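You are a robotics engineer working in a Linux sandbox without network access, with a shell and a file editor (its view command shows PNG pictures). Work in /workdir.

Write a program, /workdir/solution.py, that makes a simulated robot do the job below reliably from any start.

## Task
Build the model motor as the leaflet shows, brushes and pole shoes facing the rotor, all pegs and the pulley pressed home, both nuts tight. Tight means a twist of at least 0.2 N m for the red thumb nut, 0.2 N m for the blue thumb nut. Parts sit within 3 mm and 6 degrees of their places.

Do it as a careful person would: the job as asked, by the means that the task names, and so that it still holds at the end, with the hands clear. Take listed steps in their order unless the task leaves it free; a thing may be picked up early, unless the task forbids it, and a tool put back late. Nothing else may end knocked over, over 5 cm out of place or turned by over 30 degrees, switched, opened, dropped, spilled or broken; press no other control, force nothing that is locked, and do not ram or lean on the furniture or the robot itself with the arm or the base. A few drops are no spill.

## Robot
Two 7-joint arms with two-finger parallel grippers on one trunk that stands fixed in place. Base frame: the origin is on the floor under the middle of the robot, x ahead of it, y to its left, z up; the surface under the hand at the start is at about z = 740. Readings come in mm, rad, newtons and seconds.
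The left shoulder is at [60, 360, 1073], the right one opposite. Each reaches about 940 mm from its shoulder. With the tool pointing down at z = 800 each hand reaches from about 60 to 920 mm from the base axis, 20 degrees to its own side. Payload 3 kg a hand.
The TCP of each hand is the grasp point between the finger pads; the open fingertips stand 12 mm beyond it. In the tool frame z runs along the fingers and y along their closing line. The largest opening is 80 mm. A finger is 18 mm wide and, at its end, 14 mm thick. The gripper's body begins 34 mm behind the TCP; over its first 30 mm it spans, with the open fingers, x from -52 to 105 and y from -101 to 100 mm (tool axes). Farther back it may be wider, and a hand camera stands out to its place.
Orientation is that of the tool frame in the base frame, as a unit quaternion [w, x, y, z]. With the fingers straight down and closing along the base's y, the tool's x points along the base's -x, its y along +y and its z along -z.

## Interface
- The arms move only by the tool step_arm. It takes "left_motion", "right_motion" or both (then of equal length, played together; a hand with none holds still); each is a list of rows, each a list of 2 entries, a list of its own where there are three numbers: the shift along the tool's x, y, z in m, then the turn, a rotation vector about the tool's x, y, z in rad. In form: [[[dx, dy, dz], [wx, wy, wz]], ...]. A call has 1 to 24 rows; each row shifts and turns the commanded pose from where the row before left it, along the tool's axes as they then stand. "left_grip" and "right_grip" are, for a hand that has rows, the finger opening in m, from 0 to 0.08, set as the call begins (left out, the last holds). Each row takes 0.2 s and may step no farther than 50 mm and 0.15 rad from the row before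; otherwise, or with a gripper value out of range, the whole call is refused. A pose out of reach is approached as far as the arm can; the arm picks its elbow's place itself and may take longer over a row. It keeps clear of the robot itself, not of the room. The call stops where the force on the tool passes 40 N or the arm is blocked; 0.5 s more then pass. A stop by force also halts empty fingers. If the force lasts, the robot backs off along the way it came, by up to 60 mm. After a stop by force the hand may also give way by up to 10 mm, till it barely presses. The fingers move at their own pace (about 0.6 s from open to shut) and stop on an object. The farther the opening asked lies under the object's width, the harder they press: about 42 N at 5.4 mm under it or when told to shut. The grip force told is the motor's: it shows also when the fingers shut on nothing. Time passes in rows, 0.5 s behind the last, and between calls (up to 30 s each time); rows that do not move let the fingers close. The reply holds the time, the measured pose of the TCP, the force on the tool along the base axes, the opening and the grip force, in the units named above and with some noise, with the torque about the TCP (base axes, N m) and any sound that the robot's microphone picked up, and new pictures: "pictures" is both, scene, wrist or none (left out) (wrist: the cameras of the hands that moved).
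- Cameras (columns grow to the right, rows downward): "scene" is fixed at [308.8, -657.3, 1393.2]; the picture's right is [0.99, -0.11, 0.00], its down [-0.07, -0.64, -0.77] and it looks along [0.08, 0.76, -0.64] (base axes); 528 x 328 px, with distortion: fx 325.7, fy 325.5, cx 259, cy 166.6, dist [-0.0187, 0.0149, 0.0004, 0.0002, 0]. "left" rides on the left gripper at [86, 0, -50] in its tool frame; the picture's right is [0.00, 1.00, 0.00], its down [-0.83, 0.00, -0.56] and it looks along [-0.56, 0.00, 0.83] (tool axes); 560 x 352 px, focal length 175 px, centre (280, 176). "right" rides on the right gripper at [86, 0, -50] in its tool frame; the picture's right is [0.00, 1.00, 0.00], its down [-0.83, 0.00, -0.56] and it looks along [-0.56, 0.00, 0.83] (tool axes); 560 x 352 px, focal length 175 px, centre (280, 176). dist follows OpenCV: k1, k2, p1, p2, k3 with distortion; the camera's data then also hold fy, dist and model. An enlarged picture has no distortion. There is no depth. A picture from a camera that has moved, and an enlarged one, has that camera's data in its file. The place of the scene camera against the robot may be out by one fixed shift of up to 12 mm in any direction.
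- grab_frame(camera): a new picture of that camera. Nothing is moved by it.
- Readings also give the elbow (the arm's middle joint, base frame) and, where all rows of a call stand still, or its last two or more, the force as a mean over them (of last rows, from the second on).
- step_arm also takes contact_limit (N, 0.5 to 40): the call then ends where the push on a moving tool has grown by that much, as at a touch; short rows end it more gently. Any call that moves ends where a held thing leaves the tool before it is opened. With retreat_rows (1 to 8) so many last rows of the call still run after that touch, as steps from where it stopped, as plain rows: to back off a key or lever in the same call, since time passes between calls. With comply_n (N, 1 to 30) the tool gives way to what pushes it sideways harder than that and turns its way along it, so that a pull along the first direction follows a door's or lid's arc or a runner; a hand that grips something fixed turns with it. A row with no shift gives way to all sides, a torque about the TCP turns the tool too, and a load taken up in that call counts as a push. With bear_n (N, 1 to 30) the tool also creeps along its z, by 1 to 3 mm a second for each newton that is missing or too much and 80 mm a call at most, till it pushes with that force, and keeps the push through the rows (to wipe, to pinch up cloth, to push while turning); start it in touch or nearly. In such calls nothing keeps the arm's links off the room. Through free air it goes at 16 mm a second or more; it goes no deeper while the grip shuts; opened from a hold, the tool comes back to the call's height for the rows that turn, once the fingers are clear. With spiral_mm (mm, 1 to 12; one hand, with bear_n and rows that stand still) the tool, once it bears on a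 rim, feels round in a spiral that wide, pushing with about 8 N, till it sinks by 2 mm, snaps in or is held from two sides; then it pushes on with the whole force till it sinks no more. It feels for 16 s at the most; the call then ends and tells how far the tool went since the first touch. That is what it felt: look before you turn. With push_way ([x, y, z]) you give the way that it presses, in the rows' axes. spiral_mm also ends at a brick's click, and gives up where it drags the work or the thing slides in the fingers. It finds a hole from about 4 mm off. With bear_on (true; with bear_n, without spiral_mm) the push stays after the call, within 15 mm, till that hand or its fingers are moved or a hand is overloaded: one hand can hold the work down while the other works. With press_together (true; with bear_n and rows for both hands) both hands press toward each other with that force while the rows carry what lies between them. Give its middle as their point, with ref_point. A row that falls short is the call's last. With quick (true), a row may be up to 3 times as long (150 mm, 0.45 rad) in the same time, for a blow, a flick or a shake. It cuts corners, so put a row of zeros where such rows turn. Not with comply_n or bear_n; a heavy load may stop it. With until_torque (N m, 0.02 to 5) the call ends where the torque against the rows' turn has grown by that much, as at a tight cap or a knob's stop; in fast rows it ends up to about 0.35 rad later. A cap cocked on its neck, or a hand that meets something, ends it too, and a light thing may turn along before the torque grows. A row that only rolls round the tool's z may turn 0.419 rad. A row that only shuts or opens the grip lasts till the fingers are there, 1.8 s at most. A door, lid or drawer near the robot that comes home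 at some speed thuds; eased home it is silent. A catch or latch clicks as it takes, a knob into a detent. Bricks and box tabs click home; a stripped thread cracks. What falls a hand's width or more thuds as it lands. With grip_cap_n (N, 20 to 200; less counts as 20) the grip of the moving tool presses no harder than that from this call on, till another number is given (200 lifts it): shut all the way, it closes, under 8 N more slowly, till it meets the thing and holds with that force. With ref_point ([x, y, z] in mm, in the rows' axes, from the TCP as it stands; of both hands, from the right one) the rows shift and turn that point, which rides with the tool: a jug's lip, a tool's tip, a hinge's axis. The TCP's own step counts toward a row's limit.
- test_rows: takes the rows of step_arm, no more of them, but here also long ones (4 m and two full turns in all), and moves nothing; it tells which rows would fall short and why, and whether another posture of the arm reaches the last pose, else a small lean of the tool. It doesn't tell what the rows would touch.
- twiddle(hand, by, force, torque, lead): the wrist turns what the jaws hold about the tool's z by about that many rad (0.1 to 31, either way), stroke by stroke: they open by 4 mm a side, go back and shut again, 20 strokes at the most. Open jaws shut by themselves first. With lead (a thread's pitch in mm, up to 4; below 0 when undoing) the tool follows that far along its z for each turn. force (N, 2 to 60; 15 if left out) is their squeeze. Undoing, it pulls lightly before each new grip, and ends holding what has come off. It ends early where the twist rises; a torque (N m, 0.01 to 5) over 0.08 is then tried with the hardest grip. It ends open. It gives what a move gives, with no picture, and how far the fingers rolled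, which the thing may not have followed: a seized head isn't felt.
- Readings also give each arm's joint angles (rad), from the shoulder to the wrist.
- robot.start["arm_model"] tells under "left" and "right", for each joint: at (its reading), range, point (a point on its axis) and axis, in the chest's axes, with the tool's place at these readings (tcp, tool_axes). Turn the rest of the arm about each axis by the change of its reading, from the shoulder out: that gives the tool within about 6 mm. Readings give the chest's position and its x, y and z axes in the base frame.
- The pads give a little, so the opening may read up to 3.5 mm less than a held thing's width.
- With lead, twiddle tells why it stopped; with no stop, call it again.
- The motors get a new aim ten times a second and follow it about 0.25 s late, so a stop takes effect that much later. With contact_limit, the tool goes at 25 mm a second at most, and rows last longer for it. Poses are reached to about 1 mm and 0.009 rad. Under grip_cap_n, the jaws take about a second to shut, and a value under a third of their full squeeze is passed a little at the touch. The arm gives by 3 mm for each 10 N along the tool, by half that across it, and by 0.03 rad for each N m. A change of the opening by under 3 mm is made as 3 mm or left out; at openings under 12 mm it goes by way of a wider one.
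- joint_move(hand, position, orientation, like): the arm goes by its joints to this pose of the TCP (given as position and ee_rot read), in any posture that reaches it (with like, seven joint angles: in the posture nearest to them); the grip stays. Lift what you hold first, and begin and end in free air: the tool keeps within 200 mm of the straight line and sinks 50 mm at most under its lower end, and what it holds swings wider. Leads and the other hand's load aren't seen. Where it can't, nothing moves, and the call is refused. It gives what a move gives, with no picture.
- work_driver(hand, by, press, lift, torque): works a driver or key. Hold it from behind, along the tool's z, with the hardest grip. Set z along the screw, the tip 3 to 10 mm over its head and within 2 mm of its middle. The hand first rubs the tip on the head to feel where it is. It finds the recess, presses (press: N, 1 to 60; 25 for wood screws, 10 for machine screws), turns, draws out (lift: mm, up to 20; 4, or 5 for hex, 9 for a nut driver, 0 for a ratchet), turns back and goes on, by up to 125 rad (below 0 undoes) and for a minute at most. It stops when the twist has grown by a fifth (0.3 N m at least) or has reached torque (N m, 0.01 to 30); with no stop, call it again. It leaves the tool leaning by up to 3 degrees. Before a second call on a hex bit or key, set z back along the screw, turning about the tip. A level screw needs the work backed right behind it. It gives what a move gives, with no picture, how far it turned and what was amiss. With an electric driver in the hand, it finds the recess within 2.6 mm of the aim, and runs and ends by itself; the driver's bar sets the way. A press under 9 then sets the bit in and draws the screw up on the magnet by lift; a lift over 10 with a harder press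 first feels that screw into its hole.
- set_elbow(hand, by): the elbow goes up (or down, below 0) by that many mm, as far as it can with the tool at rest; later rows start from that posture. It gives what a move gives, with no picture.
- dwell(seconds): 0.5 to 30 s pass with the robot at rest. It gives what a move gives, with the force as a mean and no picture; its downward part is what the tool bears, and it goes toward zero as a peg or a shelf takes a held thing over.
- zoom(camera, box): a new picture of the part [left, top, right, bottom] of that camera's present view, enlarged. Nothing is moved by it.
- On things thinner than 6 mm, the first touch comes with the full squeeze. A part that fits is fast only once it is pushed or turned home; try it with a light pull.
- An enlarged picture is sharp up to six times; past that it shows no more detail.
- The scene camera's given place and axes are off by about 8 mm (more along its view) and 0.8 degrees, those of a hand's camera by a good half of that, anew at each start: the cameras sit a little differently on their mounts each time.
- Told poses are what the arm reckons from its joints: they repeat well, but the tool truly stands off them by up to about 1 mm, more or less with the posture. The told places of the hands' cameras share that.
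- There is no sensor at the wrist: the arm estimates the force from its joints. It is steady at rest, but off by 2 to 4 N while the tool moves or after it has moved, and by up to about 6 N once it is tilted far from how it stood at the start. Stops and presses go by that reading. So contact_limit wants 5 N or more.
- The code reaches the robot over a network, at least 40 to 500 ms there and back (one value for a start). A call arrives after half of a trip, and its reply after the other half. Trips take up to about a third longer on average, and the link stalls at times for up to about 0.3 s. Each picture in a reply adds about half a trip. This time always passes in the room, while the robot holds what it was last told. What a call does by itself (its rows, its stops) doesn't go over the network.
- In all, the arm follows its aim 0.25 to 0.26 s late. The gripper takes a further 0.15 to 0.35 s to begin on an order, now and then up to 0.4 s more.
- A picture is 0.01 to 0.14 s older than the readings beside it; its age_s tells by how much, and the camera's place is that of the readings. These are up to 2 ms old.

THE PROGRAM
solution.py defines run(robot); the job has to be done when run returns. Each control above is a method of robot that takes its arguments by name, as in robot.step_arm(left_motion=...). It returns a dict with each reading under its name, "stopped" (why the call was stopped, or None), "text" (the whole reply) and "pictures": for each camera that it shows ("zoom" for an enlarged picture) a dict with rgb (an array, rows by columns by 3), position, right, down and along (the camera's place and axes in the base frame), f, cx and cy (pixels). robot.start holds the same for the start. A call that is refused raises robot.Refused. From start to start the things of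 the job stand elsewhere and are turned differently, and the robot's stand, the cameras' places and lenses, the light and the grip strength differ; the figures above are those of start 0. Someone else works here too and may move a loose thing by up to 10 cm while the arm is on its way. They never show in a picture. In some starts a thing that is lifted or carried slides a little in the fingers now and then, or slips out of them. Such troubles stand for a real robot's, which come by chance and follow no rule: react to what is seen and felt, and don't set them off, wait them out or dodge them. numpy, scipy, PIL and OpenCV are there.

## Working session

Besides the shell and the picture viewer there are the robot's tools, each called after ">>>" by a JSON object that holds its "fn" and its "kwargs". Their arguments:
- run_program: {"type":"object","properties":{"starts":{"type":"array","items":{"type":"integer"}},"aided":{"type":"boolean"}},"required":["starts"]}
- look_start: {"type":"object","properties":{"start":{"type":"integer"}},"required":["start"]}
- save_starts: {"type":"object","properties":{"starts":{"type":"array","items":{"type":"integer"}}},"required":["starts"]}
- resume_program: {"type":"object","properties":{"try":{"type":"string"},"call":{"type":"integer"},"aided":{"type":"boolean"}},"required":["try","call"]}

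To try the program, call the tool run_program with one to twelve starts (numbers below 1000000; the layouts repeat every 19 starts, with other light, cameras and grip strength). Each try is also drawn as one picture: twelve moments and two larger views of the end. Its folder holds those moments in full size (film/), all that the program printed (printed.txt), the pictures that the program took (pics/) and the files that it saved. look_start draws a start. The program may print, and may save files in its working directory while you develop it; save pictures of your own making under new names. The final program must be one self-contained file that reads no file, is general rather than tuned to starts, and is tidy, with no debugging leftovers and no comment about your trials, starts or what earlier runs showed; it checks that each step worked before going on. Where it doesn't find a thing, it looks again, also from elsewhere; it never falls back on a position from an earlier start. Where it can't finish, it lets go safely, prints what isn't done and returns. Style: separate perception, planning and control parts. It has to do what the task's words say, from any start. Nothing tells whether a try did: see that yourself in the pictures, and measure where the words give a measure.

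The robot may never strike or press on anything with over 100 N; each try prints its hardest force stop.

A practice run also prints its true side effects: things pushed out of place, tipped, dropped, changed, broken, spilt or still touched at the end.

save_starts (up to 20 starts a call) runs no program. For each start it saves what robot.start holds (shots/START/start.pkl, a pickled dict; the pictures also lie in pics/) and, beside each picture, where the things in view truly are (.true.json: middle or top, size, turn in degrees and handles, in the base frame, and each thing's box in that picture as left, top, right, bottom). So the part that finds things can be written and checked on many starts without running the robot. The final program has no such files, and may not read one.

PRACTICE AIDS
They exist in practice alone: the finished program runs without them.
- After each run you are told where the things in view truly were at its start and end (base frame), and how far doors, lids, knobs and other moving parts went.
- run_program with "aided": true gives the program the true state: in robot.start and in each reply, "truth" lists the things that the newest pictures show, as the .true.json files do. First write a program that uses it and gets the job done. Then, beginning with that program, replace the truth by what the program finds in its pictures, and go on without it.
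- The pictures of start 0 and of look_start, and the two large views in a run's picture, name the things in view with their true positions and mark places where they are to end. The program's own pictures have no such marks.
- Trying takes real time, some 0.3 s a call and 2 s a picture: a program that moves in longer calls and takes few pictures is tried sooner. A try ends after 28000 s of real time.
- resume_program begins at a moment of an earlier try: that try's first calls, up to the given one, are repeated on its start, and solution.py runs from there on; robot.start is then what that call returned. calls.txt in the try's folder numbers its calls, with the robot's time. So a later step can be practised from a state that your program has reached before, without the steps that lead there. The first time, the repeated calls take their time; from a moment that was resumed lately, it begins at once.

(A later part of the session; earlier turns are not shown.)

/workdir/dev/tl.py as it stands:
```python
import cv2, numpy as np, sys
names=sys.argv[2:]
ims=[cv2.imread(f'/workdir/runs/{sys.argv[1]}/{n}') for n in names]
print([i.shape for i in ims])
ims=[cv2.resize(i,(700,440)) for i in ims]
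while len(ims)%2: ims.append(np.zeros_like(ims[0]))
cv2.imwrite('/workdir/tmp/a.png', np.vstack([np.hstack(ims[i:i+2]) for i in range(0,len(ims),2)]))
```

View /workdir/tmp/a.png

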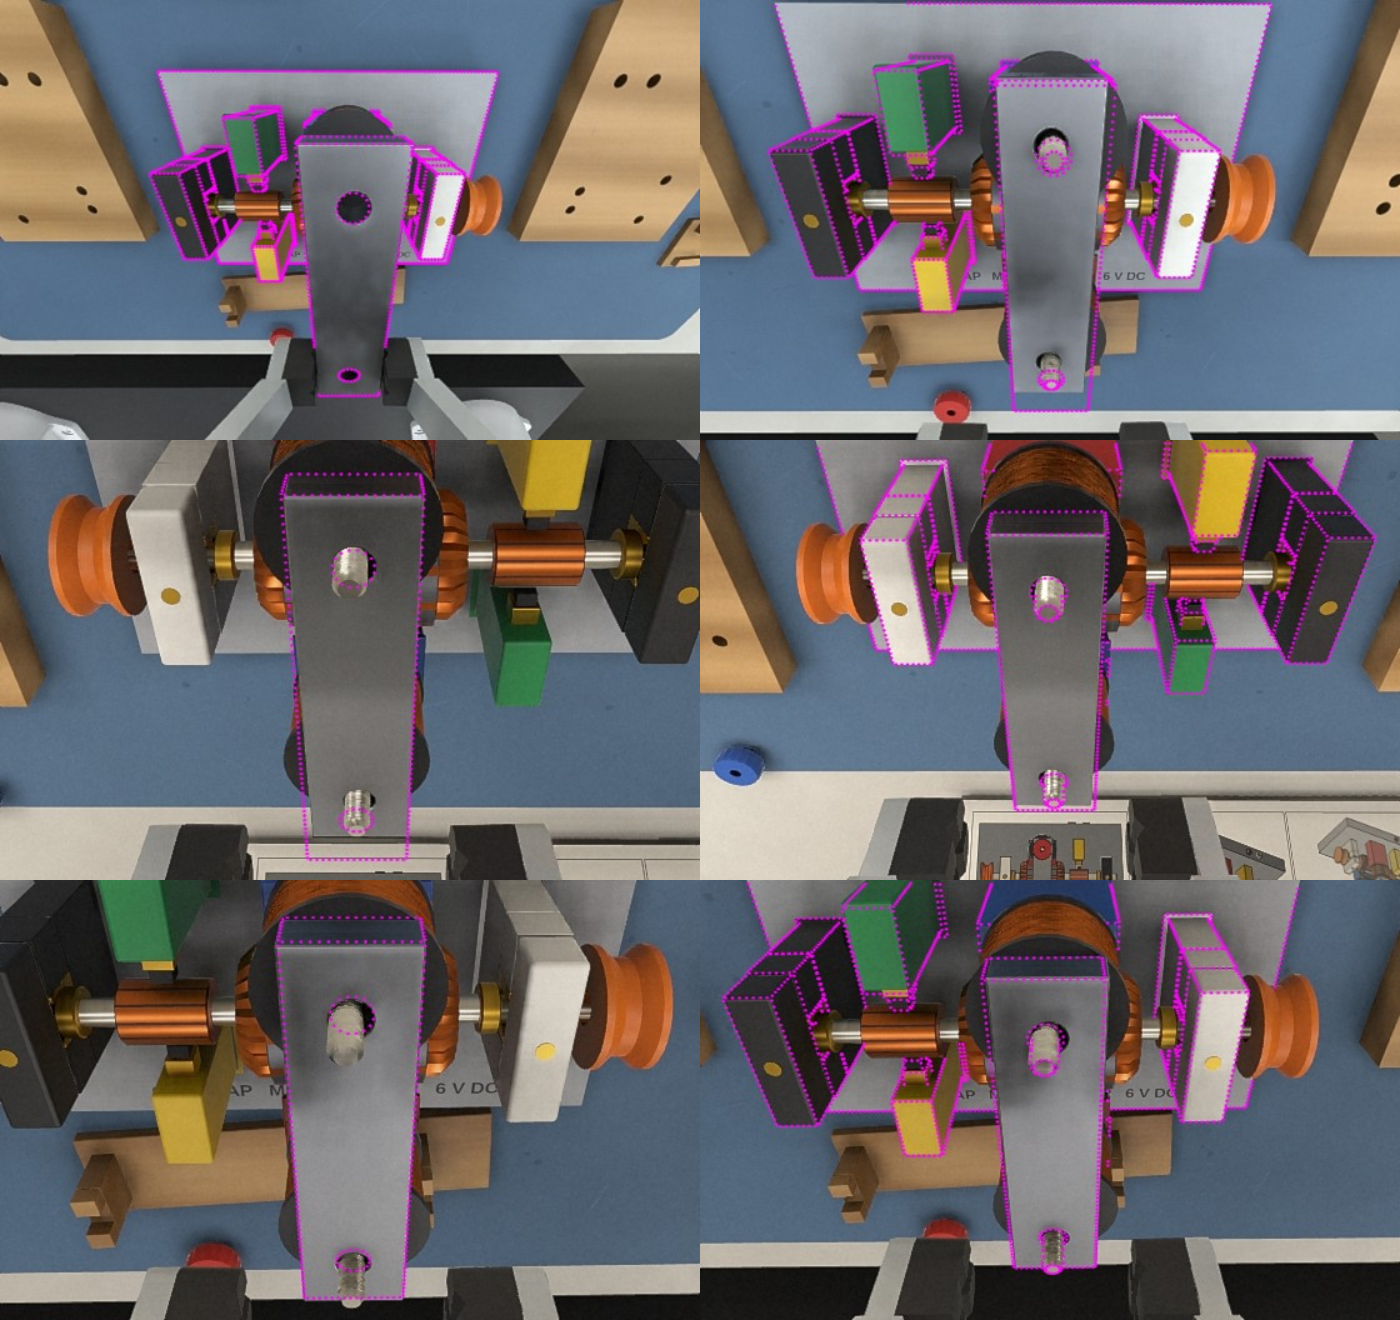

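```bash
cd /workdir/runs && for r in 034_start50 039_start52 039_start54 034_start43 034_start44; do echo $r; awk '/^== 13/{f=1} f' $r/log.txt | grep -E 'twid|  twist|bear_n' | sed -E 's/by=31 force=15 torque=0.35//' | cut -c1-230; done; sed -n 1,173p ../src/g_arm.py
```

```text
034_start50
 941 1663.5 step l bear_n=5 push_way=[0.004, -0.012, 1.0] [415.8 -57.  875.4] F [-1.5  0.1  6.2] w 24.6 
 942 1729.9 twid l  lead=1.0 [415.7 -57.5 872.3] F [-1.2 -0.3  0.9] w 38.9  fingers rolled: 20.42 strokes: 7
  twist 0.0 [ 0.1  -0.3   0.06]
 953 1806.0 twid l  lead=0.01 [415.2 -57.2 868.8] F [-1.3 -1.5  1.4] w 38.9  fingers rolled: 15.708 strokes: 6
  twist 0.09 [ 0.3  0.  -0.1]
 964 1888.6 twid l  lead=0.01 [415.3 -55.4 874.3] F [-0.3 -0.9 -0.1] w 39.1  fingers rolled: 15.533 strokes: 6
  twist 0.07 [ 0.19 -0.25  0.23]
 975 1972.7 twid l  lead=0.01 [415.5 -56.3 874.4] F [-1.1 -1.2  0.5] w 39.4  fingers rolled: 15.533 strokes: 6
  twist 0.11 [ 0.17 -0.18  0.09]
 986 2056.0 twid l  lead=0.01 [415.8 -56.5 874.4] F [-2.3 -0.6  0.8] w 39.4  fingers rolled: 15.708 strokes: 6
  twist 0.31 [ 0.17 -0.19  0.09]
 1013 2095.4 step l bear_n=5 push_way=[-0.047, -0.003, 0.999] [416.6 -56.6 868. ] F [-1.8  1.1  7.1] w 25.0 
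 1014 2133.6 twid l  lead=1.0 [416.5 -55.7 870.1] F [ 0.1 -0.7  1.1] w 39.7 the twist at the wrist rose to the torque asked for fingers rolled: 5.114 strokes: 5
  twist 0.54 [ 0.19 -0.13 -0.05]
 1054 2191.4 step r bear_n=5 push_way=[0.015, -0.006, 1.0] [480.6 -57.9 876.1] F [-0.1 -0.2  4.7] w 24.5 
 1055 2257.2 twid r  lead=1.0 [481.7 -58.8 873.9] F [1.5 0.8 1.9] w 38.8  fingers rolled: 16.93 strokes: 6
  twist 0.11 [ 0.35  0.03 -0.08]
 1066 2334.0 twid r  lead=0.01 [481.3 -58.9 870.4] F [0.4 0.3 1.5] w 38.9  fingers rolled: 15.533 strokes: 6
  twist 0.03 [-0.12 -0.02  0.03]
 1077 2431.8 twid r  lead=0.01 [480.8 -58.8 871.9] F [1.1 1.1 1.2] w 38.6 the twist at the wrist rose to the torque asked for fingers rolled: 13.09 strokes: 8
  twist 0.43 [0.   0.15 0.03]
039_start52
 735 982.2 step l bear_n=5 push_way=[0.009, -0.003, 1.0] [ 465.9 -106.6  875.4] F [-2.5  1.2  5.3] w 24.8 
 736 1046.5 twid l  lead=1.0 [ 466.9 -106.8  875.4] F [-0.8 -1.2  0. ] w 40.0  fingers rolled: 17.279 strokes: 7
  twist 0.0 [ 0.07  0.02 -0.05]
 747 1118.7 twid l  lead=0.01 [ 466.4 -106.9  871. ] F [-0.4  0.4  0.8] w 38.9  fingers rolled: 15.533 strokes: 6
  twist 0.05 [ 0.06  0.09 -0.01]
 758 1177.0 twid l  lead=0.01 [ 466.3 -105.9  870.8] F [-0.4 -0.1 -0.1] w 39.2 the twist at the wrist rose to the torque asked for fingers rolled: 8.727 strokes: 5
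  twist 0.45 [-0.03  0.26 -0.22]
 799 1224.1 step r bear_n=5 push_way=[0.008, 0.002, 1.0] [ 533.6 -106.3  875.7] F [-0.9  0.   4. ] w 24.8 
 800 1290.1 twid r  lead=1.0 [ 533.1 -106.9  874.5] F [-0.8  0.6  0.9] w 40.0  fingers rolled: 17.628 strokes: 7
  twist -0.06 [-0.03 -0.11 -0.09]
 811 1363.0 twid r  lead=0.01 [ 532.9 -106.5  868.6] F [0.6 1.  0.8] w 38.9  fingers rolled: 15.533 strokes: 6
  twist 0.02 [ 0.1  -0.06 -0.21]
 822 1433.3 twid r  lead=0.01 [ 533.1 -106.8  870.3] F [1.1 2.2 1.7] w 38.9  fingers rolled: 8.29 strokes: 6
  twist 0.17 [-0.12  0.04 -0.04]
 833 1513.3 twid r  lead=0.01 [ 533.4 -107.1  871.8] F [1.2 1.2 1.3] w 39.2  fingers rolled: 17.104 strokes: 6
  twist 0.2 [ 0.1  -0.05  0.04]
 844 1581.5 twid r  lead=0.01 [ 533.5 -108.   870.9] F [0.  0.7 1.2] w 39.2  fingers rolled: 12.392 strokes: 5
  twist 0.32 [ 0.14 -0.06 -0.03]
039_start54
 833 1280.2 step l bear_n=5 push_way=[0.014, -0.001, 1.0] [ 567.2 -109.   875.5] F [-1.3  0.8  4.6] w 24.9 
 834 1344.0 twid l  lead=1.0 [ 567.3 -109.4  873.5] F [0.8 0.9 0.5] w 39.7  fingers rolled: 17.104 strokes: 6
  twist -0.02 [-0.1   0.16  0.19]
 845 1417.8 twid l  lead=0.01 [ 566.7 -109.   868.6] F [ 0.2 -0.4  0.3] w 38.9  fingers rolled: 15.533 strokes: 6
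  twist -0.05 [-0.14  0.05 -0.02]
 856 1497.3 twid l  lead=0.01 [ 566.6 -108.4  872.7] F [0.  0.1 0.8] w 39.1  fingers rolled: 15.533 strokes: 6
  twist 0.14 [-0.11  0.15  0.01]
 867 1567.4 twid l  lead=0.01 [ 567.2 -109.3  872.5] F [-0.2 -0.2  0.2] w 38.9  fingers rolled: 12.566 strokes: 5
  twist 0.36 [-0.2   0.05  0.1 ]
 907 1618.2 step r bear_n=5 push_way=[0.012, -0.005, 1.0] [ 631.7 -110.   874.8] F [-0.4 -0.5  5.9] w 24.9 
 908 1682.5 twid r  lead=1.0 [ 632.2 -110.6  874. ] F [ 0.6 -1.5 -0.3] w 39.7  fingers rolled: 17.628 strokes: 7
  twist -0.15 [-0.04 -0.1   0.17]
 919 1756.4 twid r  lead=0.01 [ 631.7 -109.6  868.9] F [-0.2 -1.4  0.4] w 38.9  fingers rolled: 15.533 strokes: 6
  twist -0.09 [ 0.04 -0.13  0.07]
 930 1815.9 twid r  lead=0.01 [ 632.  -109.7  870.7] F [-0.1 -1.1 -0.3] w 38.6 the twist at the wrist rose to the torque asked for fingers rolled: 7.208 strokes: 5
  twist 0.35 [-0.04 -0.3   0.15]
034_start43
 712 1122.9 step l bear_n=5 push_way=[0.012, -0.0, 1.0] [516.6  41.2 874.8] F [-1.1  0.6  4.7] w 25.0 
 713 1188.3 twid l  lead=1.0 [516.   41.3 870.9] F [-0.3 -1.1  0.8] w 39.8  fingers rolled: 20.246 strokes: 7
  twist 0.02 [-0.03 -0.18 -0.04]
 724 1261.4 twid l  lead=0.01 [515.5  41.5 868.4] F [-0.6 -0.6  0.3] w 38.9  fingers rolled: 15.533 strokes: 6
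  twist -0.0 [-0.04 -0.04 -0.11]
 735 1300.6 twid l  lead=0.01 [515.9  42.1 870.1] F [ 0.2 -1.   0.1] w 38.6 the twist at the wrist rose to the torque asked for fingers rolled: 2.775 strokes: 3
  twist 0.29 [ 0.23 -0.18 -0.06]
 775 1357.4 step r bear_n=5 push_way=[-0.001, 0.002, 1.0] [582.5  42.3 878.3] F [-1.7 -2.4  4.9] w 24.7 
 776 1421.5 twid r  lead=1.0 [583.8  41.2 873.6] F [-2.2 -2.  -3.7] w 38.8  fingers rolled: 17.279 strokes: 7
  twist 0.04 [ 0.16 -0.19  0.1 ]
 787 1495.3 twid r  lead=0.01 [583.4  41.9 868.6] F [ 0.8 -2.  -1.1] w 38.9  fingers rolled: 15.533 strokes: 6
  twist 0.03 [0.05 0.09 0.06]
 798 1574.1 twid r  lead=0.01 [583.6  41.3 871.5] F [-0.9 -1.4 -2.8] w 39.4  fingers rolled: 15.708 strokes: 6
  twist 0.31 [ 0.18 -0.24  0.03]
034_start44
 772 1138.6 step l bear_n=5 push_way=[0.015, 0.003, 1.0] [ 517.2 -109.8  875.4] F [1.4 1.  6.1] w 24.8 
 773 1203.1 twid l  lead=1.0 [ 517.3 -110.2  872.4] F [ 1.6 -0.2  2.4] w 38.9  fingers rolled: 17.104 strokes: 6
  twist 0.0 [-0.38  0.09  0.07]
 784 1276.1 twid l  lead=0.01 [ 516.9 -109.8  868.6] F [1.8 0.  0.7] w 38.9  fingers rolled: 15.708 strokes: 6
  twist -0.02 [-0.29  0.04  0.11]
 795 1325.3 twid l  lead=0.01 [ 517.  -110.   870.9] F [2.5 0.1 0.3] w 38.9 the twist at the wrist rose to the torque asked for fingers rolled: 5.306 strokes: 4
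  twist 0.53 [-0.15  0.08 -0.24]
 835 1375.2 step r bear_n=5 push_way=[0.02, -0.0, 1.0] [ 581.1 -109.5  878.1] F [-0.8 -0.8  4.6] w 24.5 
 836 1440.3 twid r  lead=1.0 [ 581.9 -110.4  874.3] F [-0.2 -0.8  1.5] w 38.9  fingers rolled: 17.628 strokes: 7
  twist 0.07 [-0.01  0.04 -0.04]
 847 1514.3 twid r  lead=0.01 [ 580.8 -111.1  871.1] F [-1.1 -0.2  2. ] w 38.9  fingers rolled: 15.533 strokes: 6
  twist -0.02 [-0.04  0.08  0.  ]
 858 1599.8 twid r  lead=0.01 [ 582.1 -110.6  871.4] F [-0.3 -0.6  1.5] w 38.9  fingers rolled: 10.908 strokes: 8
  twist 0.44 [0.21 0.02 0.04]


# ======================================================================================
# Control: one arm, its gripper and its camera
# ======================================================================================

STILL = [[0.0, 0.0, 0.0], [0.0, 0.0, 0.0]]


class Trouble(Exception):
    """Something did not go as planned; the step in hand is to be tried afresh."""


class Refusal(Trouble):
    """The arm has declined a move, and has not moved."""


class Displaced(Trouble):
    """The motor has to be looked for again."""


@dataclass
class Load:
    """A part in the jaws, the grasp as last measured, and the width at which they closed on it."""
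    part: Part
    grasp: Grasp
    width: float
    in_doubt: bool = False


class Arm:
    """Moves one arm and keeps its latest readings."""

    def __init__(self, robot, side):
        self.robot, self.side = robot, side
        chest = pose(robot.start["chest position"], np.array(robot.start["chest axes"]).T)
        self.kinematics = Kinematics(robot.start["arm_model"][side], chest)
        self.picture_size = np.array(robot.start["pictures"][side]["rgb"].shape[1::-1], float)
        self.focal = robot.start["pictures"][side]["f"]
        self.mount = NOMINAL_MOUNT
        self.other = None
        self.load = None
        self.settled = False
        self.read(robot.start)
        self.aim = self.tool

    def read(self, reply):
        w, x, y, z = reply[f"{self.side}_ee_rot"]
        self.tool = pose(reply[f"{self.side}_position"], Rotation.from_quat([x, y, z, w]).as_matrix())
        self.joints = np.array(reply[f"{self.side}_joint angles"])
        self.force = np.array(reply[f"{self.side}_contact_force"])
        self.moment = np.array(reply[f"{self.side}_moment"])
        self.width = reply[f"{self.side}_gripper_width"]
        if self.load:
            self.load.part.frame = self.tool @ inverse(self.load.grasp.tool)

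    def call(self, control, **arguments):
        try:
            reply = getattr(self.robot, control)(**arguments)
        except self.robot.Refused as refusal:
            raise Refusal(f"the {self.side} arm refused a move: {refusal}") from None
        for arm in (self, self.other):
            arm.read(reply)
        if self.load and "snap" in reply["text"]:
            self.load.part.fast = True
        self.settled = control == "dwell"
        if reply["stopped"]:
            self.aim = self.tool
        return reply

    def check_grip(self):
        if self.load and self.width < min(self.load.width - 5, 6):
            part, self.load = self.load.part, None
            part.forget()
            raise Trouble(f"the {part.name} has slipped out of the {self.side} hand")

    def settle(self):
        """Comes to rest in free air; further moves are reckoned from where the tool then is."""
        if not self.settled:
            self.call("dwell", seconds=0.5)
            self.aim = self.tool
            self.check_grip()

    def play(self, rows, opening=None, **options):
        """Plays rows in as many calls as they need, up to the first stop."""
        if opening is not None:
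            options[f"{self.side}_grip"] = float(np.clip(opening, 0, 80)) / 1000
        for first in range(0, len(rows), 24):
            reply = self.call("step_arm", **{f"{self.side}_motion": rows[first:first + 24]}, **options)
            if reply["stopped"]:
                break
        return reply

    def glide(self, *targets, stride=40.0, opening=None, **options):
        """Straight moves through the targets, stride mm a row. Returns the reply."""
        rows, here, passed = [], self.aim, [self.aim]
        for target in targets:
            distance, angle = gap(here, target)
            count = int(max(distance / stride, np.radians(angle) / 0.13)) + 1
            path = [between(here, target, k / count) for k in range(count + 1)]
            for a, b in zip(path, path[1:]):
                step = inverse(a) @ b
                rows.append([(step[:3, 3] / 1000).tolist(), vector_of(step[:3, :3]).tolist()])
            passed += [between(here, target, share) for share in np.linspace(0, 1, int(distance * 4) + 2)
                       if "contact_limit" in options]
            here = target
        self.aim = here
        reply = self.play(rows, opening, **options)
        if reply["stopped"] and "row's line" in reply["stopped"]:
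            self.aim = min(passed, key=lambda place: gap(place, self.tool)[0])
        elif "bear_n" in options:
            self.aim = self.tool
        self.check_grip()
        return reply

    def bear(self, way, force, rows=3, **options):
        """Presses along a direction of the base frame for some still rows."""
        reply = self.play([STILL] * rows, bear_n=force, push_way=(way @ self.tool[:3, :3]).tolist(), **options)
        self.aim = self.tool
        self.check_grip()
        return reply

    def swing(self, target, joints):
        """A move by the joints, through free air."""
        x, y, z, w = Rotation.from_matrix(target[:3, :3]).as_quat()
        reply = self.call("joint_move", hand=self.side, position=target[:3, 3].tolist(),
                          orientation=[w, x, y, z], like=[float(q) for q in joints])
        self.aim = self.tool if reply["stopped"] else target
        self.check_grip()
        return reply

    def set_opening(self, opening, **options):
        return self.play([STILL], opening, **options)

    def enlarge(self, box_):
        self.settle()
        return self.robot.zoom(camera=self.side, box=[float(v) for v in box_])["pictures"]["zoom"]

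    def viewpoint(self, picture):
        """The tool's pose, the camera's mount and what hides things, for a picture just taken."""
        axes = Rotation.from_matrix(np.column_stack([picture["right"], picture["down"], picture["along"]]))
        tool = pose(self.tool[:3, 3], axes.as_matrix() @ NOMINAL_MOUNT[:3, :3].T)
        hiders = [(hand_shape(round(self.width), False), tool), (hand_shape(round(self.other.width)), self.other.tool)]
        return tool, self.mount, hiders

    def picture(self, box_):
        """An enlarged picture of a part of the camera's view, as a View."""
        picture = self.enlarge(box_)
        return View(picture, *self.viewpoint(picture))

    def panorama(self):
        """Four enlarged pictures, brought to one exposure and joined."""
        self.settle()
        wide = self.robot.grab_frame(camera=self.side)["pictures"][self.side]["rgb"]
        pictures, tiles = [], []
        for corner in ((0.5, 0), (1.5, 0), (0.5, 1), (1.5, 1)):
            box_ = np.array([corner, np.add(corner, 1)]) * self.picture_size / 3
            (left, top), (right, bottom) = np.rint(box_).astype(int)
            pictures.append(self.enlarge(box_.ravel()))
            gain = wide[top:bottom, left:right].mean() / pictures[-1]["rgb"].mean()
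            tiles.append(np.clip(pictures[-1]["rgb"] * gain, 0, 255).astype(np.uint8))
        whole = {**pictures[0], "rgb": np.vstack([np.hstack(tiles[:2]), np.hstack(tiles[2:])])}
        return Panorama(whole, white_of(wide), *self.viewpoint(whole))

    def picture_of(self, points, margin=6.0):
        """The closest picture that takes in the points with margin mm around them."""
        seen = carry(inverse(self.tool @ self.mount), points)
        depth = np.maximum(seen[:, 2:], 20.0)
        pixels, slack = seen[:, :2] / depth * self.focal + self.picture_size / 2, margin * self.focal / depth
        low, high = (pixels - slack).min(axis=0), (pixels + slack).max(axis=0)
        size = self.picture_size * np.clip(((high - low) / self.picture_size).max(), 1 / 6, 1)
        corner = np.clip((low + high - size) / 2, 0, self.picture_size - size)
        return self.picture([*corner, *(corner + size)])
```

```bash
cd /workdir/runs && grep -l crack */log.txt; W=200 ../dev/lg 039_start56 'surveyed' '== 0 ' | head -90; for r in 039_*; do echo $r $(grep -c '^!!' $r/log.txt) $(tail -1 $r/log.txt); done
```

```text
== surveyed call 91
 92 137.9 join r  [ 619.6 -125.8  852.8] F [0.2 1.6 0.5] w 80.0 
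 93 139.1 step r right_grip=0.047 [ 619.2 -125.5  852.5] F [0.1 1.5 0.3] w 46.1 
  look 95 True sup 0.58/278 [ 0.1 -0.  -0.1][-0.2 -0.1  0.1]
 96 141.7 step r  [ 626.8 -129.5  808.5] F [1.5 1.6 0.8] w 46.1 
  look 98 True sup 0.68/237 [-0.2  0.3 -1.1][0.2 0.1 0.2]
 99 145.6 step r contact_limi=7.0 [ 632.8 -135.   767.9] F [0.3 1.4 0.7] w 46.1 
 100 147.3 step r right_grip=0.0 [ 632.7 -134.8  768.3] F [2.6 1.  3.4] w 37.6 
 101 148.8 step r right_grip=0.046 [ 632.7 -134.9  767.2] F [ 0.9  1.  -0.1] w 45.6 
 102 150.0 step r  [ 625.2 -130.6  811.9] F [ 1.   1.  -0.1] w 45.6 
!! the blue pole shoe could not be gripped as planned
 103 151.3 step r  [ 625.8 -130.   876.4] F [1.5 1.3 0.7] w 45.6 
 104 153.8 join r  [ 671.9  -46.8 1002.1] F [2.2 1.4 0.6] w 45.6 
 111 157.2 join r  [ 722.3 -228.7 1002.6] F [ 2.2  1.2 -1.1] w 45.6 
  find blue pole shoe 0.74 (array([ 634., -137.,  754.]), array([-0.  , -0.99,  0.14]))
 118 162.2 step r  [ 722.3 -227.1 1032.7] F [ 1.8  1.6 -1.2] w 45.6 
 119 164.1 join r  [ 658.  -103.5  875.1] F [ 1.7  3.4 -0.7] w 45.6 
 120 165.9 join r  [ 620.2 -124.   880.9] F [ 0.5 -0.1  3.2] w 45.6 
 121 166.9 step r right_grip=0.047 [ 620.5 -124.3  851.2] F [-0.2  3.3  0.4] w 45.6 
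  look 123 True sup 0.75/277 [-0.8  0.  -0.3][ 0.1 -0.2  0.1]
 124 169.4 step r  [ 627.4 -130.   806.5] F [0.9 1.6 0.5] w 45.6 
  look 126 True sup 0.74/263 [ 0.  -0.9 -1. ][-0.3 -0.  -0.1]
 127 173.2 step r contact_limi=7.0 [ 633.  -135.5  766.1] F [-0.3  1.4  0.4] w 45.6 
 128 174.9 step r right_grip=0.0 [ 633.1 -135.4  766.9] F [0.1 2.  0.8] w 38.1 
 129 176.5 step r right_grip=0.046 [ 633.  -135.4  766.9] F [-0.4  1.8  0.4] w 46.1 
 130 177.7 step r  [ 625.8 -130.1  810.2] F [ 2.   1.2 -0.3] w 46.1 
!! the blue pole shoe could not be gripped as planned
 131 178.7 step r  [ 625.1 -129.7  840.2] F [1.3 0.4 1.8] w 46.1 
 132 181.1 join r  [ 673.6  -48.5 1002.2] F [ 1.2  1.3 -0.4] w 46.1 
 139 184.7 join r  [ 723.2 -229.  1003.2] F [1.6 1.  1.4] w 46.1 
  find blue pole shoe 0.74 (array([ 635., -137.,  754.]), array([-0.  , -0.99,  0.14]))
 146 191.3 join r  [ 449.8 -639.9 1010.4] F [0.6 1.5 1.7] w 46.1 
 147 194.1 join l  [687.5 334.1 956.4] F [-1.   0.2  0.9] w 80.0 
 148 196.7 join l  [ 621.2 -122.5  851.6] F [-1.6  0.3  0.9] w 80.0 
 149 198.7 step l left_grip=0.046 [ 620.8 -123.9  851.7] F [-1.4  0.5  0.9] w 46.1 
  look 151 True sup 0.70/224 [-0.7 -1.5 -0.2][ 0.2 -0.  -0.1]
 152 201.2 step l  [ 626.5 -131.5  806.7] F [-1.8  0.5  0.5] w 46.1 
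  look 154 True sup 0.75/213 [ 0.1 -0.7 -0.8][-0.3 -0.   0.1]
 155 205.0 step l contact_limi=7.0 [ 634.5 -137.9  767.3] F [-1.3  1.2  0.5] w 46.1 
 156 206.7 step l left_grip=0.0 [ 634.4 -137.7  767.6] F [-0.8  0.6  3.1] w 37.8 
 157 208.2 step l left_grip=0.046 [ 634.1 -138.   766.4] F [-1.4  0.5  0.4] w 45.8 
 158 209.6 step l  [ 627.  -131.7  810.2] F [-1.7  1.7 -0.4] w 45.8 
!! the blue pole shoe could not be gripped as planned
 159 211.0 step l  [ 627.4 -131.4  876. ] F [-0.9  0.8  0.5] w 45.8 
 160 213.1 join l  [692.3 332.3 968.4] F [-1.   1.1  0.1] w 45.8 
 161 215.1 join l  [ 449.8  640.4 1009.6] F [-0.1  1.3 -0.5] w 45.8 
 162 217.1 join r  [ 668.6 -407.3 1026.5] F [1.9 1.4 1.2] w 46.1 
 163 219.8 join r  [ 674.2  -50.3 1002.5] F [ 1.7  2.1 -1.9] w 46.1 
 170 223.2 join r  [ 724.5 -231.8 1002.7] F [ 0.8  1.3 -0.5] w 46.1 
  find blue pole shoe 0.71 (array([ 636., -137.,  754.]), array([-0.  , -0.99,  0.14]))
 177 229.5 join r  [ 638.8 -233.   892.3] F [2.  0.1 1.1] w 46.1 
 178 231.6 step r right_grip=0.045 [ 638.4 -231.3  827.2] F [ 2.5 -0.6 -0.2] w 46.1 
  look 180 True sup 0.67/234 [-0.1  0.  -0.2][ 0.   0.1 -0. ]
 181 234.2 step r  [ 636.2 -203.4  792.8] F [ 2.4 -0.8  0.5] w 46.1 
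  look 183 True sup 0.70/229 [-0.3  0.2 -0.5][ 0.3 -0.1 -0.2]
 184 238.2 step r contact_limi=7.0 [ 633.1 -178.6  759.1] F [1.8 0.3 0.4] w 46.1 
 185 239.9 step r right_grip=0.0 [ 633.1 -178.7  759.3] F [2.7 1.1 0.5] w 36.6 
 186 241.4 step r contact_limi=16 [ 632.2 -178.4  771.7] F [ 1.7  0.6 -4.2] w 35.8 
 187 242.8 step r  [ 632.5 -178.6  804.3] F [ 3.1  0.4 -3.7] w 35.8 
  load 189 slid=True sup 0.74/200 [ 0.7 -0.3  1.7][-0.1  0.1 -0.1]
  laying blue pole shoe 0s r w36 tcp[  0. -10.   3.] tilt38 str0.0 at[ 543. -142.  781.]
 190 245.4 step r  [ 632.4 -178.1  868.8] F [ 0.5  0.  -3.6] w 35.8 
 191 247.3 join r  [ 542.9 -141.8  881.4] F [ 0.8  0.9 -6. ] w 35.8 
 192 248.3 step r  [ 542.9 -141.9  851.6] F [ 0.   1.2 -4.1] w 35.8 
 193 251.4 step r contact_limi=7.0 [ 543.  -142.4  796.8] F [ 1.8  0.8 -5.6] w 35.8 
 194 253.9 step r contact_limi=7.0 [ 542.  -142.5  780.5] F [ 2.3  0.6 -3.5] w 35.8 row 8: TOUCH
 195 255.1 step r right_grip=0.044 [ 542.1 -142.5  780.5] F [ 2.   0.7 -0.6] w 43.8 
 196 256.7 step r  [ 570.2 -142.5  815.8] F [ 2.8 -0.7 -0.6] w 43.8 
  look 198 True sup 0.84/227 [ 0.2  0.1 -0.2][-0.   0.1 -0.1]
039_start51 2 == end 896 133.753629431
039_start52 2 == end 859 132.517110533
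039_start54 1 == end 945 139.366612802
039_start55 3 == end 901 131.732559377
039_start56 6 == end 1004 141.926212736
039_start57 1 == end 949 154.119645556
039_start58 1 == end 844 123.714376444
039_start59 2 == end 990 151.386907482
039_start60 1 == end 865 128.038334792
039_start61 7 == end 1127 354.275453954
```

```bash
cd /workdir/runs && python3 ../dev/tl.py 039_start56 v0095_look.jpg v0098_look.jpg v0126_look.jpg v0183_look.jpg; grep '!!' 039_start56/log.txt 039_start61/log.txt
```

```text
[(352, 560, 3), (352, 560, 3), (352, 560, 3), (352, 560, 3)]
039_start56/log.txt:!! the blue pole shoe could not be gripped as planned
039_start56/log.txt:!! the blue pole shoe could not be gripped as planned
039_start56/log.txt:!! the blue pole shoe could not be gripped as planned
039_start56/log.txt:!! the black post has slipped out of the right hand
039_start56/log.txt:!! the pulley has to be taken afresh
039_start56/log.txt:!! the motor is built
039_start61/log.txt:!! no hand can take the bridge
039_start61/log.txt:!! the black post has moved
039_start61/log.txt:!! the black post has slipped out of the right hand
039_start61/log.txt:!! the pulley has to be taken afresh
039_start61/log.txt:!! the blue nut has slipped out of the right hand
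039_start61/log.txt:!! the right arm was stopped on its way
039_start61/log.txt:!! the motor is built
```

View /workdir/tmp/a.png

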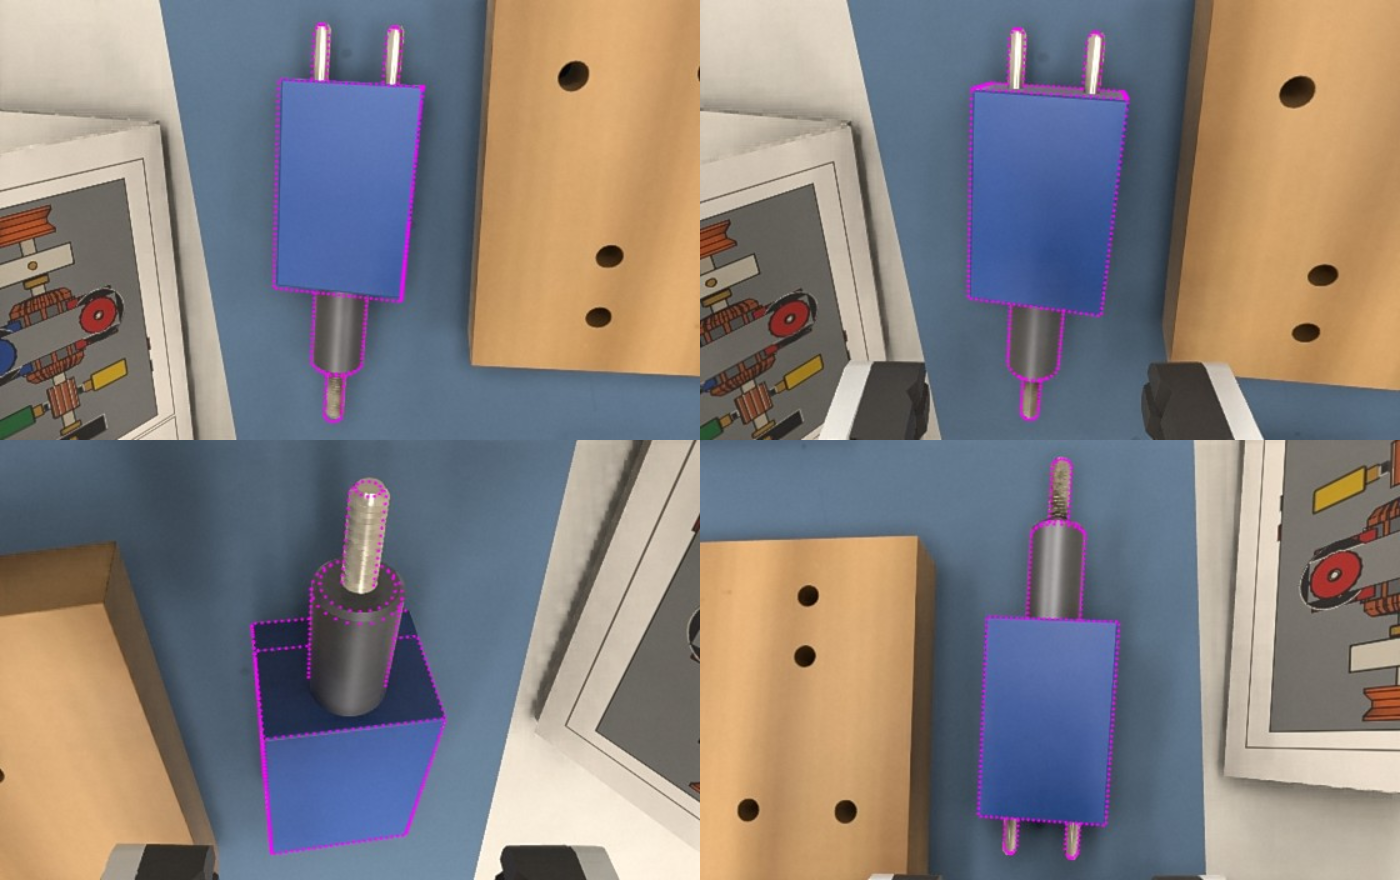

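```bash
cd /workdir/runs && for r in 55 56 61; do echo "--- $r"; awk '/^== 5 /{f=1} /^== 6 /{f=0} f' 039_start$r/log.txt | grep -v '^ [0-9]' | cut -c1-170; done; echo --- 59; awk '/^== 6 /{f=1} /^== 7 /{f=0} f' 039_start59/log.txt | grep -v '^ [0-9]' | cut -c1-170
```

```text
--- 55
== 5 pulley call 367
  picking pulley 2s r w34 tcp[0. 0. 4.] tilt0 str0.2 at[ 404. -461.  766.]
  look 371 True sup 0.87/157 [-0.4 -0.1  0.1][-0.   0.  -0.1]
  look 374 True sup 0.90/139 [-0.  -0.1 -0.2][-0.  0.  0.]
  load 380 slid=True sup 0.88/134 [-0.2  0.2 -0.3][ -0.   -0.2 180. ]
  placing pulley 0s None
  handover pulley 1s None
  laying pulley 0s r w34 tcp[-0. -0.  4.] tilt0 str0.0 at[ 500. -354.  780.]
  look 388 True sup 0.87/172 [2.1 1.4 0.4][-0.3  0.5  0.1]
!! the pulley has to be taken afresh
  picking pulley 2s r w34 tcp[0. 0. 0.] tilt1 str0.0 at[ 502. -353.  778.]
  look 392 True sup 0.75/171 [ 0.2 -0.6 -0.3][0.1 0.  0. ]
  look 395 True sup 0.79/155 [-0.1  0.2 -0.4][-0.2  0.  -0. ]
  load 401 slid=False sup 0.95/119 [ 0.3  0.2 -0.1][0.  0.2 0. ]
  placing pulley 0s r w34 tcp[0. 0. 0.] tilt0 str0.0 at[ 500. -232.  798.]
  load 405 slid=False sup 0.92/119 [ 0.2  0.  -0.1][0. 0. 0.]
  motor 406 True sup 0.64/323 [0.  0.3 0.3][-0.  -0.1  0.1] [ 500.34 -149.87  762.41]
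  motor 411 True sup 0.79/511 [-0.9 -0.5 -1. ][-0.1 -0.1 -0. ] [ 499.85 -148.97  761.52]
  load 416 slid=False sup 0.90/119 [ 0.1  0.  -0.1][ 0.  0. -0.]
  motor 417 True sup 0.62/293 [0.9 0.3 0.6][ 0.1  0.2 -0. ] [ 500.26 -149.8   762.34]
  seat 429 proud=-0.03 sup 0.69 0.70 base [-2.1  0.1  0.2][-0. -0. -0.] felt [-3.3  0.4 -0.1]
  seat 436 proud=-0.58 sup 0.91 0.60 base [-0.6 -0.2 -0.6][ 0.  -0.1 -0.1] felt [0. 0. 0.]
  seat 441 proud=0.79 sup 0.84 0.68 base [-0.1 -0.2  0.1][-0.1  0.   0.1] felt [ 0.   0.  -0.6]
  seat 447 proud=-0.34 sup 0.77 0.58 base [0.2 0.3 0.3][ 0.1  0.1 -0. ] felt [ 0.  0. -0.]
  seat 451 proud=0.66 sup 0.86 0.64 base [-0.3  0.  -0.5][-0.  -0.1 -0. ] felt [ 0.   0.  -0.3]
--- 56
== 5 pulley call 480
  picking pulley 7s r w34 tcp[-0.  2.  7.] tilt6 str2.0 at[ 367. -139.  770.]
  look 484 True sup 0.87/156 [-0.9  0.9 -0.9][-0.1 -0.4  0.1]
  look 487 True sup 0.90/140 [ 0.  -0.  -0.1][-0.4 -1.6 -0. ]
  load 493 slid=True sup 0.93/132 [-0.8  3.1  0.9][ -0.5 -47.1 173.6]
  placing pulley 0s None
  handover pulley 2s None
  laying pulley 0s r w34 tcp[-0. -1.  7.] tilt9 str0.1 at[ 474. -275.  764.]
  look 501 True sup 0.91/176 [-0.5  0.3  0.2][ 0.4 -1.6 -0.1]
!! the pulley has to be taken afresh
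  picking pulley 2s r w34 tcp[0. 0. 0.] tilt5 str0.0 at[ 475. -275.  757.]
  look 505 True sup 0.81/172 [ 0.9 -0.2  0.5][ 0.4 -0.2  0.1]
  look 508 True sup 0.80/154 [0.2 0.1 0.1][ 0.1 -0.1  0. ]
  load 514 slid=False sup 0.96/118 [ 0.  -0.4  0.5][-0.  0.  0.]
  placing pulley 0s r w34 tcp[-0. -0.  0.] tilt0 str0.0 at[500. -31. 798.]
  load 518 slid=False sup 0.94/118 [-0.1 -0.   0. ][-0.   0.   0.1]
  motor 519 True sup 0.66/315 [ 0.4 -0.2 -0.2][ 0.  -0.  -0.1] [499.53  50.53 762.  ]
  motor 523 True sup 0.78/508 [ 1.3  0.6 -0.3][ 0.1 -0.1 -0.1] [499.93  49.24 761.78]
  load 528 slid=False sup 0.90/118 [-0.  0.  0.][-0.  0.  0.]
  motor 529 True sup 0.55/300 [-1.2 -0.1  0.2][-0.1  0.1  0.1] [499.55  50.49 762.09]
  seat 541 proud=-0.91 sup 0.49 0.70 base [-1.3  0.1  0.3][-0.   0.   0.2] felt [-2.7  1.   0.3]
  seat 548 proud=0.51 sup 0.85 0.64 base [ 1.1  0.5 -0.2][ 0.  -0.  -0.1] felt [ 0. -0. -0.]
  seat 552 proud=0.64 sup 0.83 0.65 base [ 0.1  0.3 -0.4][ 0. -0. -0.] felt [0.  0.  0.5]
  seat 557 proud=-0.14 sup 0.72 0.60 base [-1.2 -0.9  0.3][-0.1  0.1  0.1] felt [0. 0. 0.]
  seat 562 proud=0.23 sup 0.87 0.61 base [ 0.  -0.2 -0.3][ 0.1 -0.1  0. ] felt [ 0.   0.  -0.1]
--- 61
== 5 pulley call 541
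  picking pulley 3s r w34 tcp[-0.  0.  4.] tilt0 str0.3 at[ 396. -471.  765.]
  look 545 True sup 0.87/155 [ 0.1  0.3 -0.1][-0.1  0.  -0.3]
  look 548 True sup 0.86/139 [ 0.1 -0.1 -0.2][-0.  0. -0.]
  load 554 slid=True sup 0.90/132 [0.6 0.  0.2][  1.    0.1 180. ]
  placing pulley 0s None
  handover pulley 2s None
  laying pulley 0s r w34 tcp[ 0. -0.  4.] tilt0 str0.0 at[ 475. -355.  781.]
  look 562 True sup 0.85/165 [0.9 0.1 0.2][ 0.1 -1.3  0.1]
!! the pulley has to be taken afresh
  picking pulley 3s r w34 tcp[-0.  0.  4.] tilt1 str0.0 at[ 476. -355.  780.]
  look 566 True sup 0.77/169 [ 0.  -0.2 -0.1][ 0.  -1.2  0. ]
  look 569 True sup 0.78/148 [ 0.   0.3 -0.5][-0.1 -1.1 -0. ]
  load 575 slid=False sup 0.94/117 [ 0.1 -0.  -0.1][ 0.  -0.1 -0. ]
  placing pulley 0s r w34 tcp[-1. -0.  3.] tilt0 str0.0 at[ 451. -231.  800.]
  load 579 slid=False sup 0.92/117 [ 0.1 -0.  -0.1][ 0.  -0.1  0. ]
  motor 580 True sup 0.67/332 [ 0.4 -0.1  0.1][ 0.   0.1 -0. ] [ 450.45 -150.33  761.68]
  motor 585 True sup 0.79/511 [-0.7 -0.2  0.2][ 0.  -0.1  0.1] [ 450.34 -149.59  761.99]
  load 590 slid=False sup 0.90/117 [ 0.1 -0.  -0. ][0. 0. 0.]
  motor 591 True sup 0.64/304 [-0.6 -0.1 -0.4][-0.   0.1 -0.1] [ 450.41 -148.91  761.71]
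  seat 600 proud=-1.43 sup 0.75 0.73 base [ 1.1  0.2 -0.2][-0.   0.   0.1] felt [-0.5  0.2 -0.3]
  seat 607 proud=1.31 sup 0.77 0.59 base [-0.  -0.2  0.2][ 0.  -0.1 -0. ] felt [0. 0. 0.]
  seat 615 proud=-1.23 sup 0.86 0.64 base [-0.1  0.1  0.2][-0.  -0.  -0.1] felt [0.  0.  1.3]
  seat 622 proud=-0.24 sup 0.81 0.58 base [ 0.1 -0.1 -0.2][0.  0.1 0.1] felt [-0.  0.  0.]
  seat 626 proud=-0.23 sup 0.87 0.61 base [0.1 0.3 0.1][0.  0.1 0. ] felt [-0.   0.  -0.2]
--- 59
== 6 yellow brush holder call 451
  picking yellow brush holder 2s l w25.5 tcp[ 7.  0. 20.] tilt1 str0.0 at[374.  84. 754.]
  look 456 True sup 0.87/179 [0.5 1.2 0.2][-0.3  0.3  0.4]
  look 459 True sup 0.78/172 [-0.1  0.2 -0.3][-0.1  0.1  0. ]
  load 465 slid=False sup 0.84/107 [-0.  -0.5  0.2][-0.1  0.6 -0.1]
  placing yellow brush holder 0s None
  handover yellow brush holder 1s ['l w25.5 tcp[ 7. -0. 21.] tilt50 str0.0 at[449. 133. 903.]', 'r w13.5 tcp[ 0.  0. 50.] tilt50 str0.3 at[455. 107. 917.]']
  load 469 slid=False sup 0.83/107 [-0.1 -0.1  0.1][-0.   0.2  0.1]
  look 474 True sup 0.78/82 [-0.1 -1.   0.1][-0.5  0.4 -0.1]
  look 477 True sup 0.74/74 [ 0.   0.  -0.1][-0.  -0.   0.1]
  load 483 slid=False sup 0.65/78 [-0.   0.1 -0.1][-0.1 -0.3  0. ]
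  placing yellow brush holder 0s r w13.5 tcp[ 0.  0. 51.] tilt1 str0.0 at[417. -12. 813.]
486 joint_move REFUSED it found no way there; nothing moved [ 0.21  0.43  0.53  2.09  1.07  0.72 -3.13] [ 0.77  0.05 -0.    2.39  0.01  0.69  0.77] [416.9  -12.26 937.96]
  load 491 slid=True sup 0.86/80 [ 1.7 -0.2 -2.8][-0.4  0.4 -0. ]
  placing yellow brush holder 0s None
  handover yellow brush holder 0s None
  laying yellow brush holder 0s r w13.5 tcp[-0.  2. 48.] tilt0 str0.0 at[497. 167. 822.]
  look 500 True sup 0.68/98 [-0.6 -0.8 -1.1][-0.3 -1.4 -0.5]
!! the yellow brush holder has to be taken afresh
  picking yellow brush holder 0s l w13.5 tcp[ 0. -2. 32.] tilt16 str0.0 at[494. 167. 806.]
  look 506 True sup 0.79/98 [-0.   1.3 -0.6][ 0.2 -0.2  0.1]
  look 509 True sup 0.77/101 [-0.1  0.1 -0. ][0.  0.2 0.3]
  load 515 slid=False sup 0.78/105 [-0.1 -0.4 -0.1][-0.1  0.2 -0.1]
  placing yellow brush holder 0s l w13.5 tcp[-0. -1. 32.] tilt15 str0.0 at[416. -12. 794.]
  load 519 slid=False sup 0.76/105 [ 0.1 -0.1 -0. ][-0.2  0.1  0. ]
  motor 520 True sup 0.77/566 [-1.7  0.1 -0.7][0.1 0.1 0.2] [450.14 -48.2  761.39]
  load 523 slid=False sup 0.75/105 [ 0.2 -0.   0.1][-0.1  0.4  0. ]
  motor 524 True sup 0.78/504 [ 0.   0.1 -0.1][-0.   0.1  0.1] [450.27 -48.18 761.27]
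  seat 533 proud=0.07 sup 0.81 0.67 base [ 0.   0.2 -0.2][0.1 0.1 0. ] felt [ 0.3 -0.2 -0.2]
```

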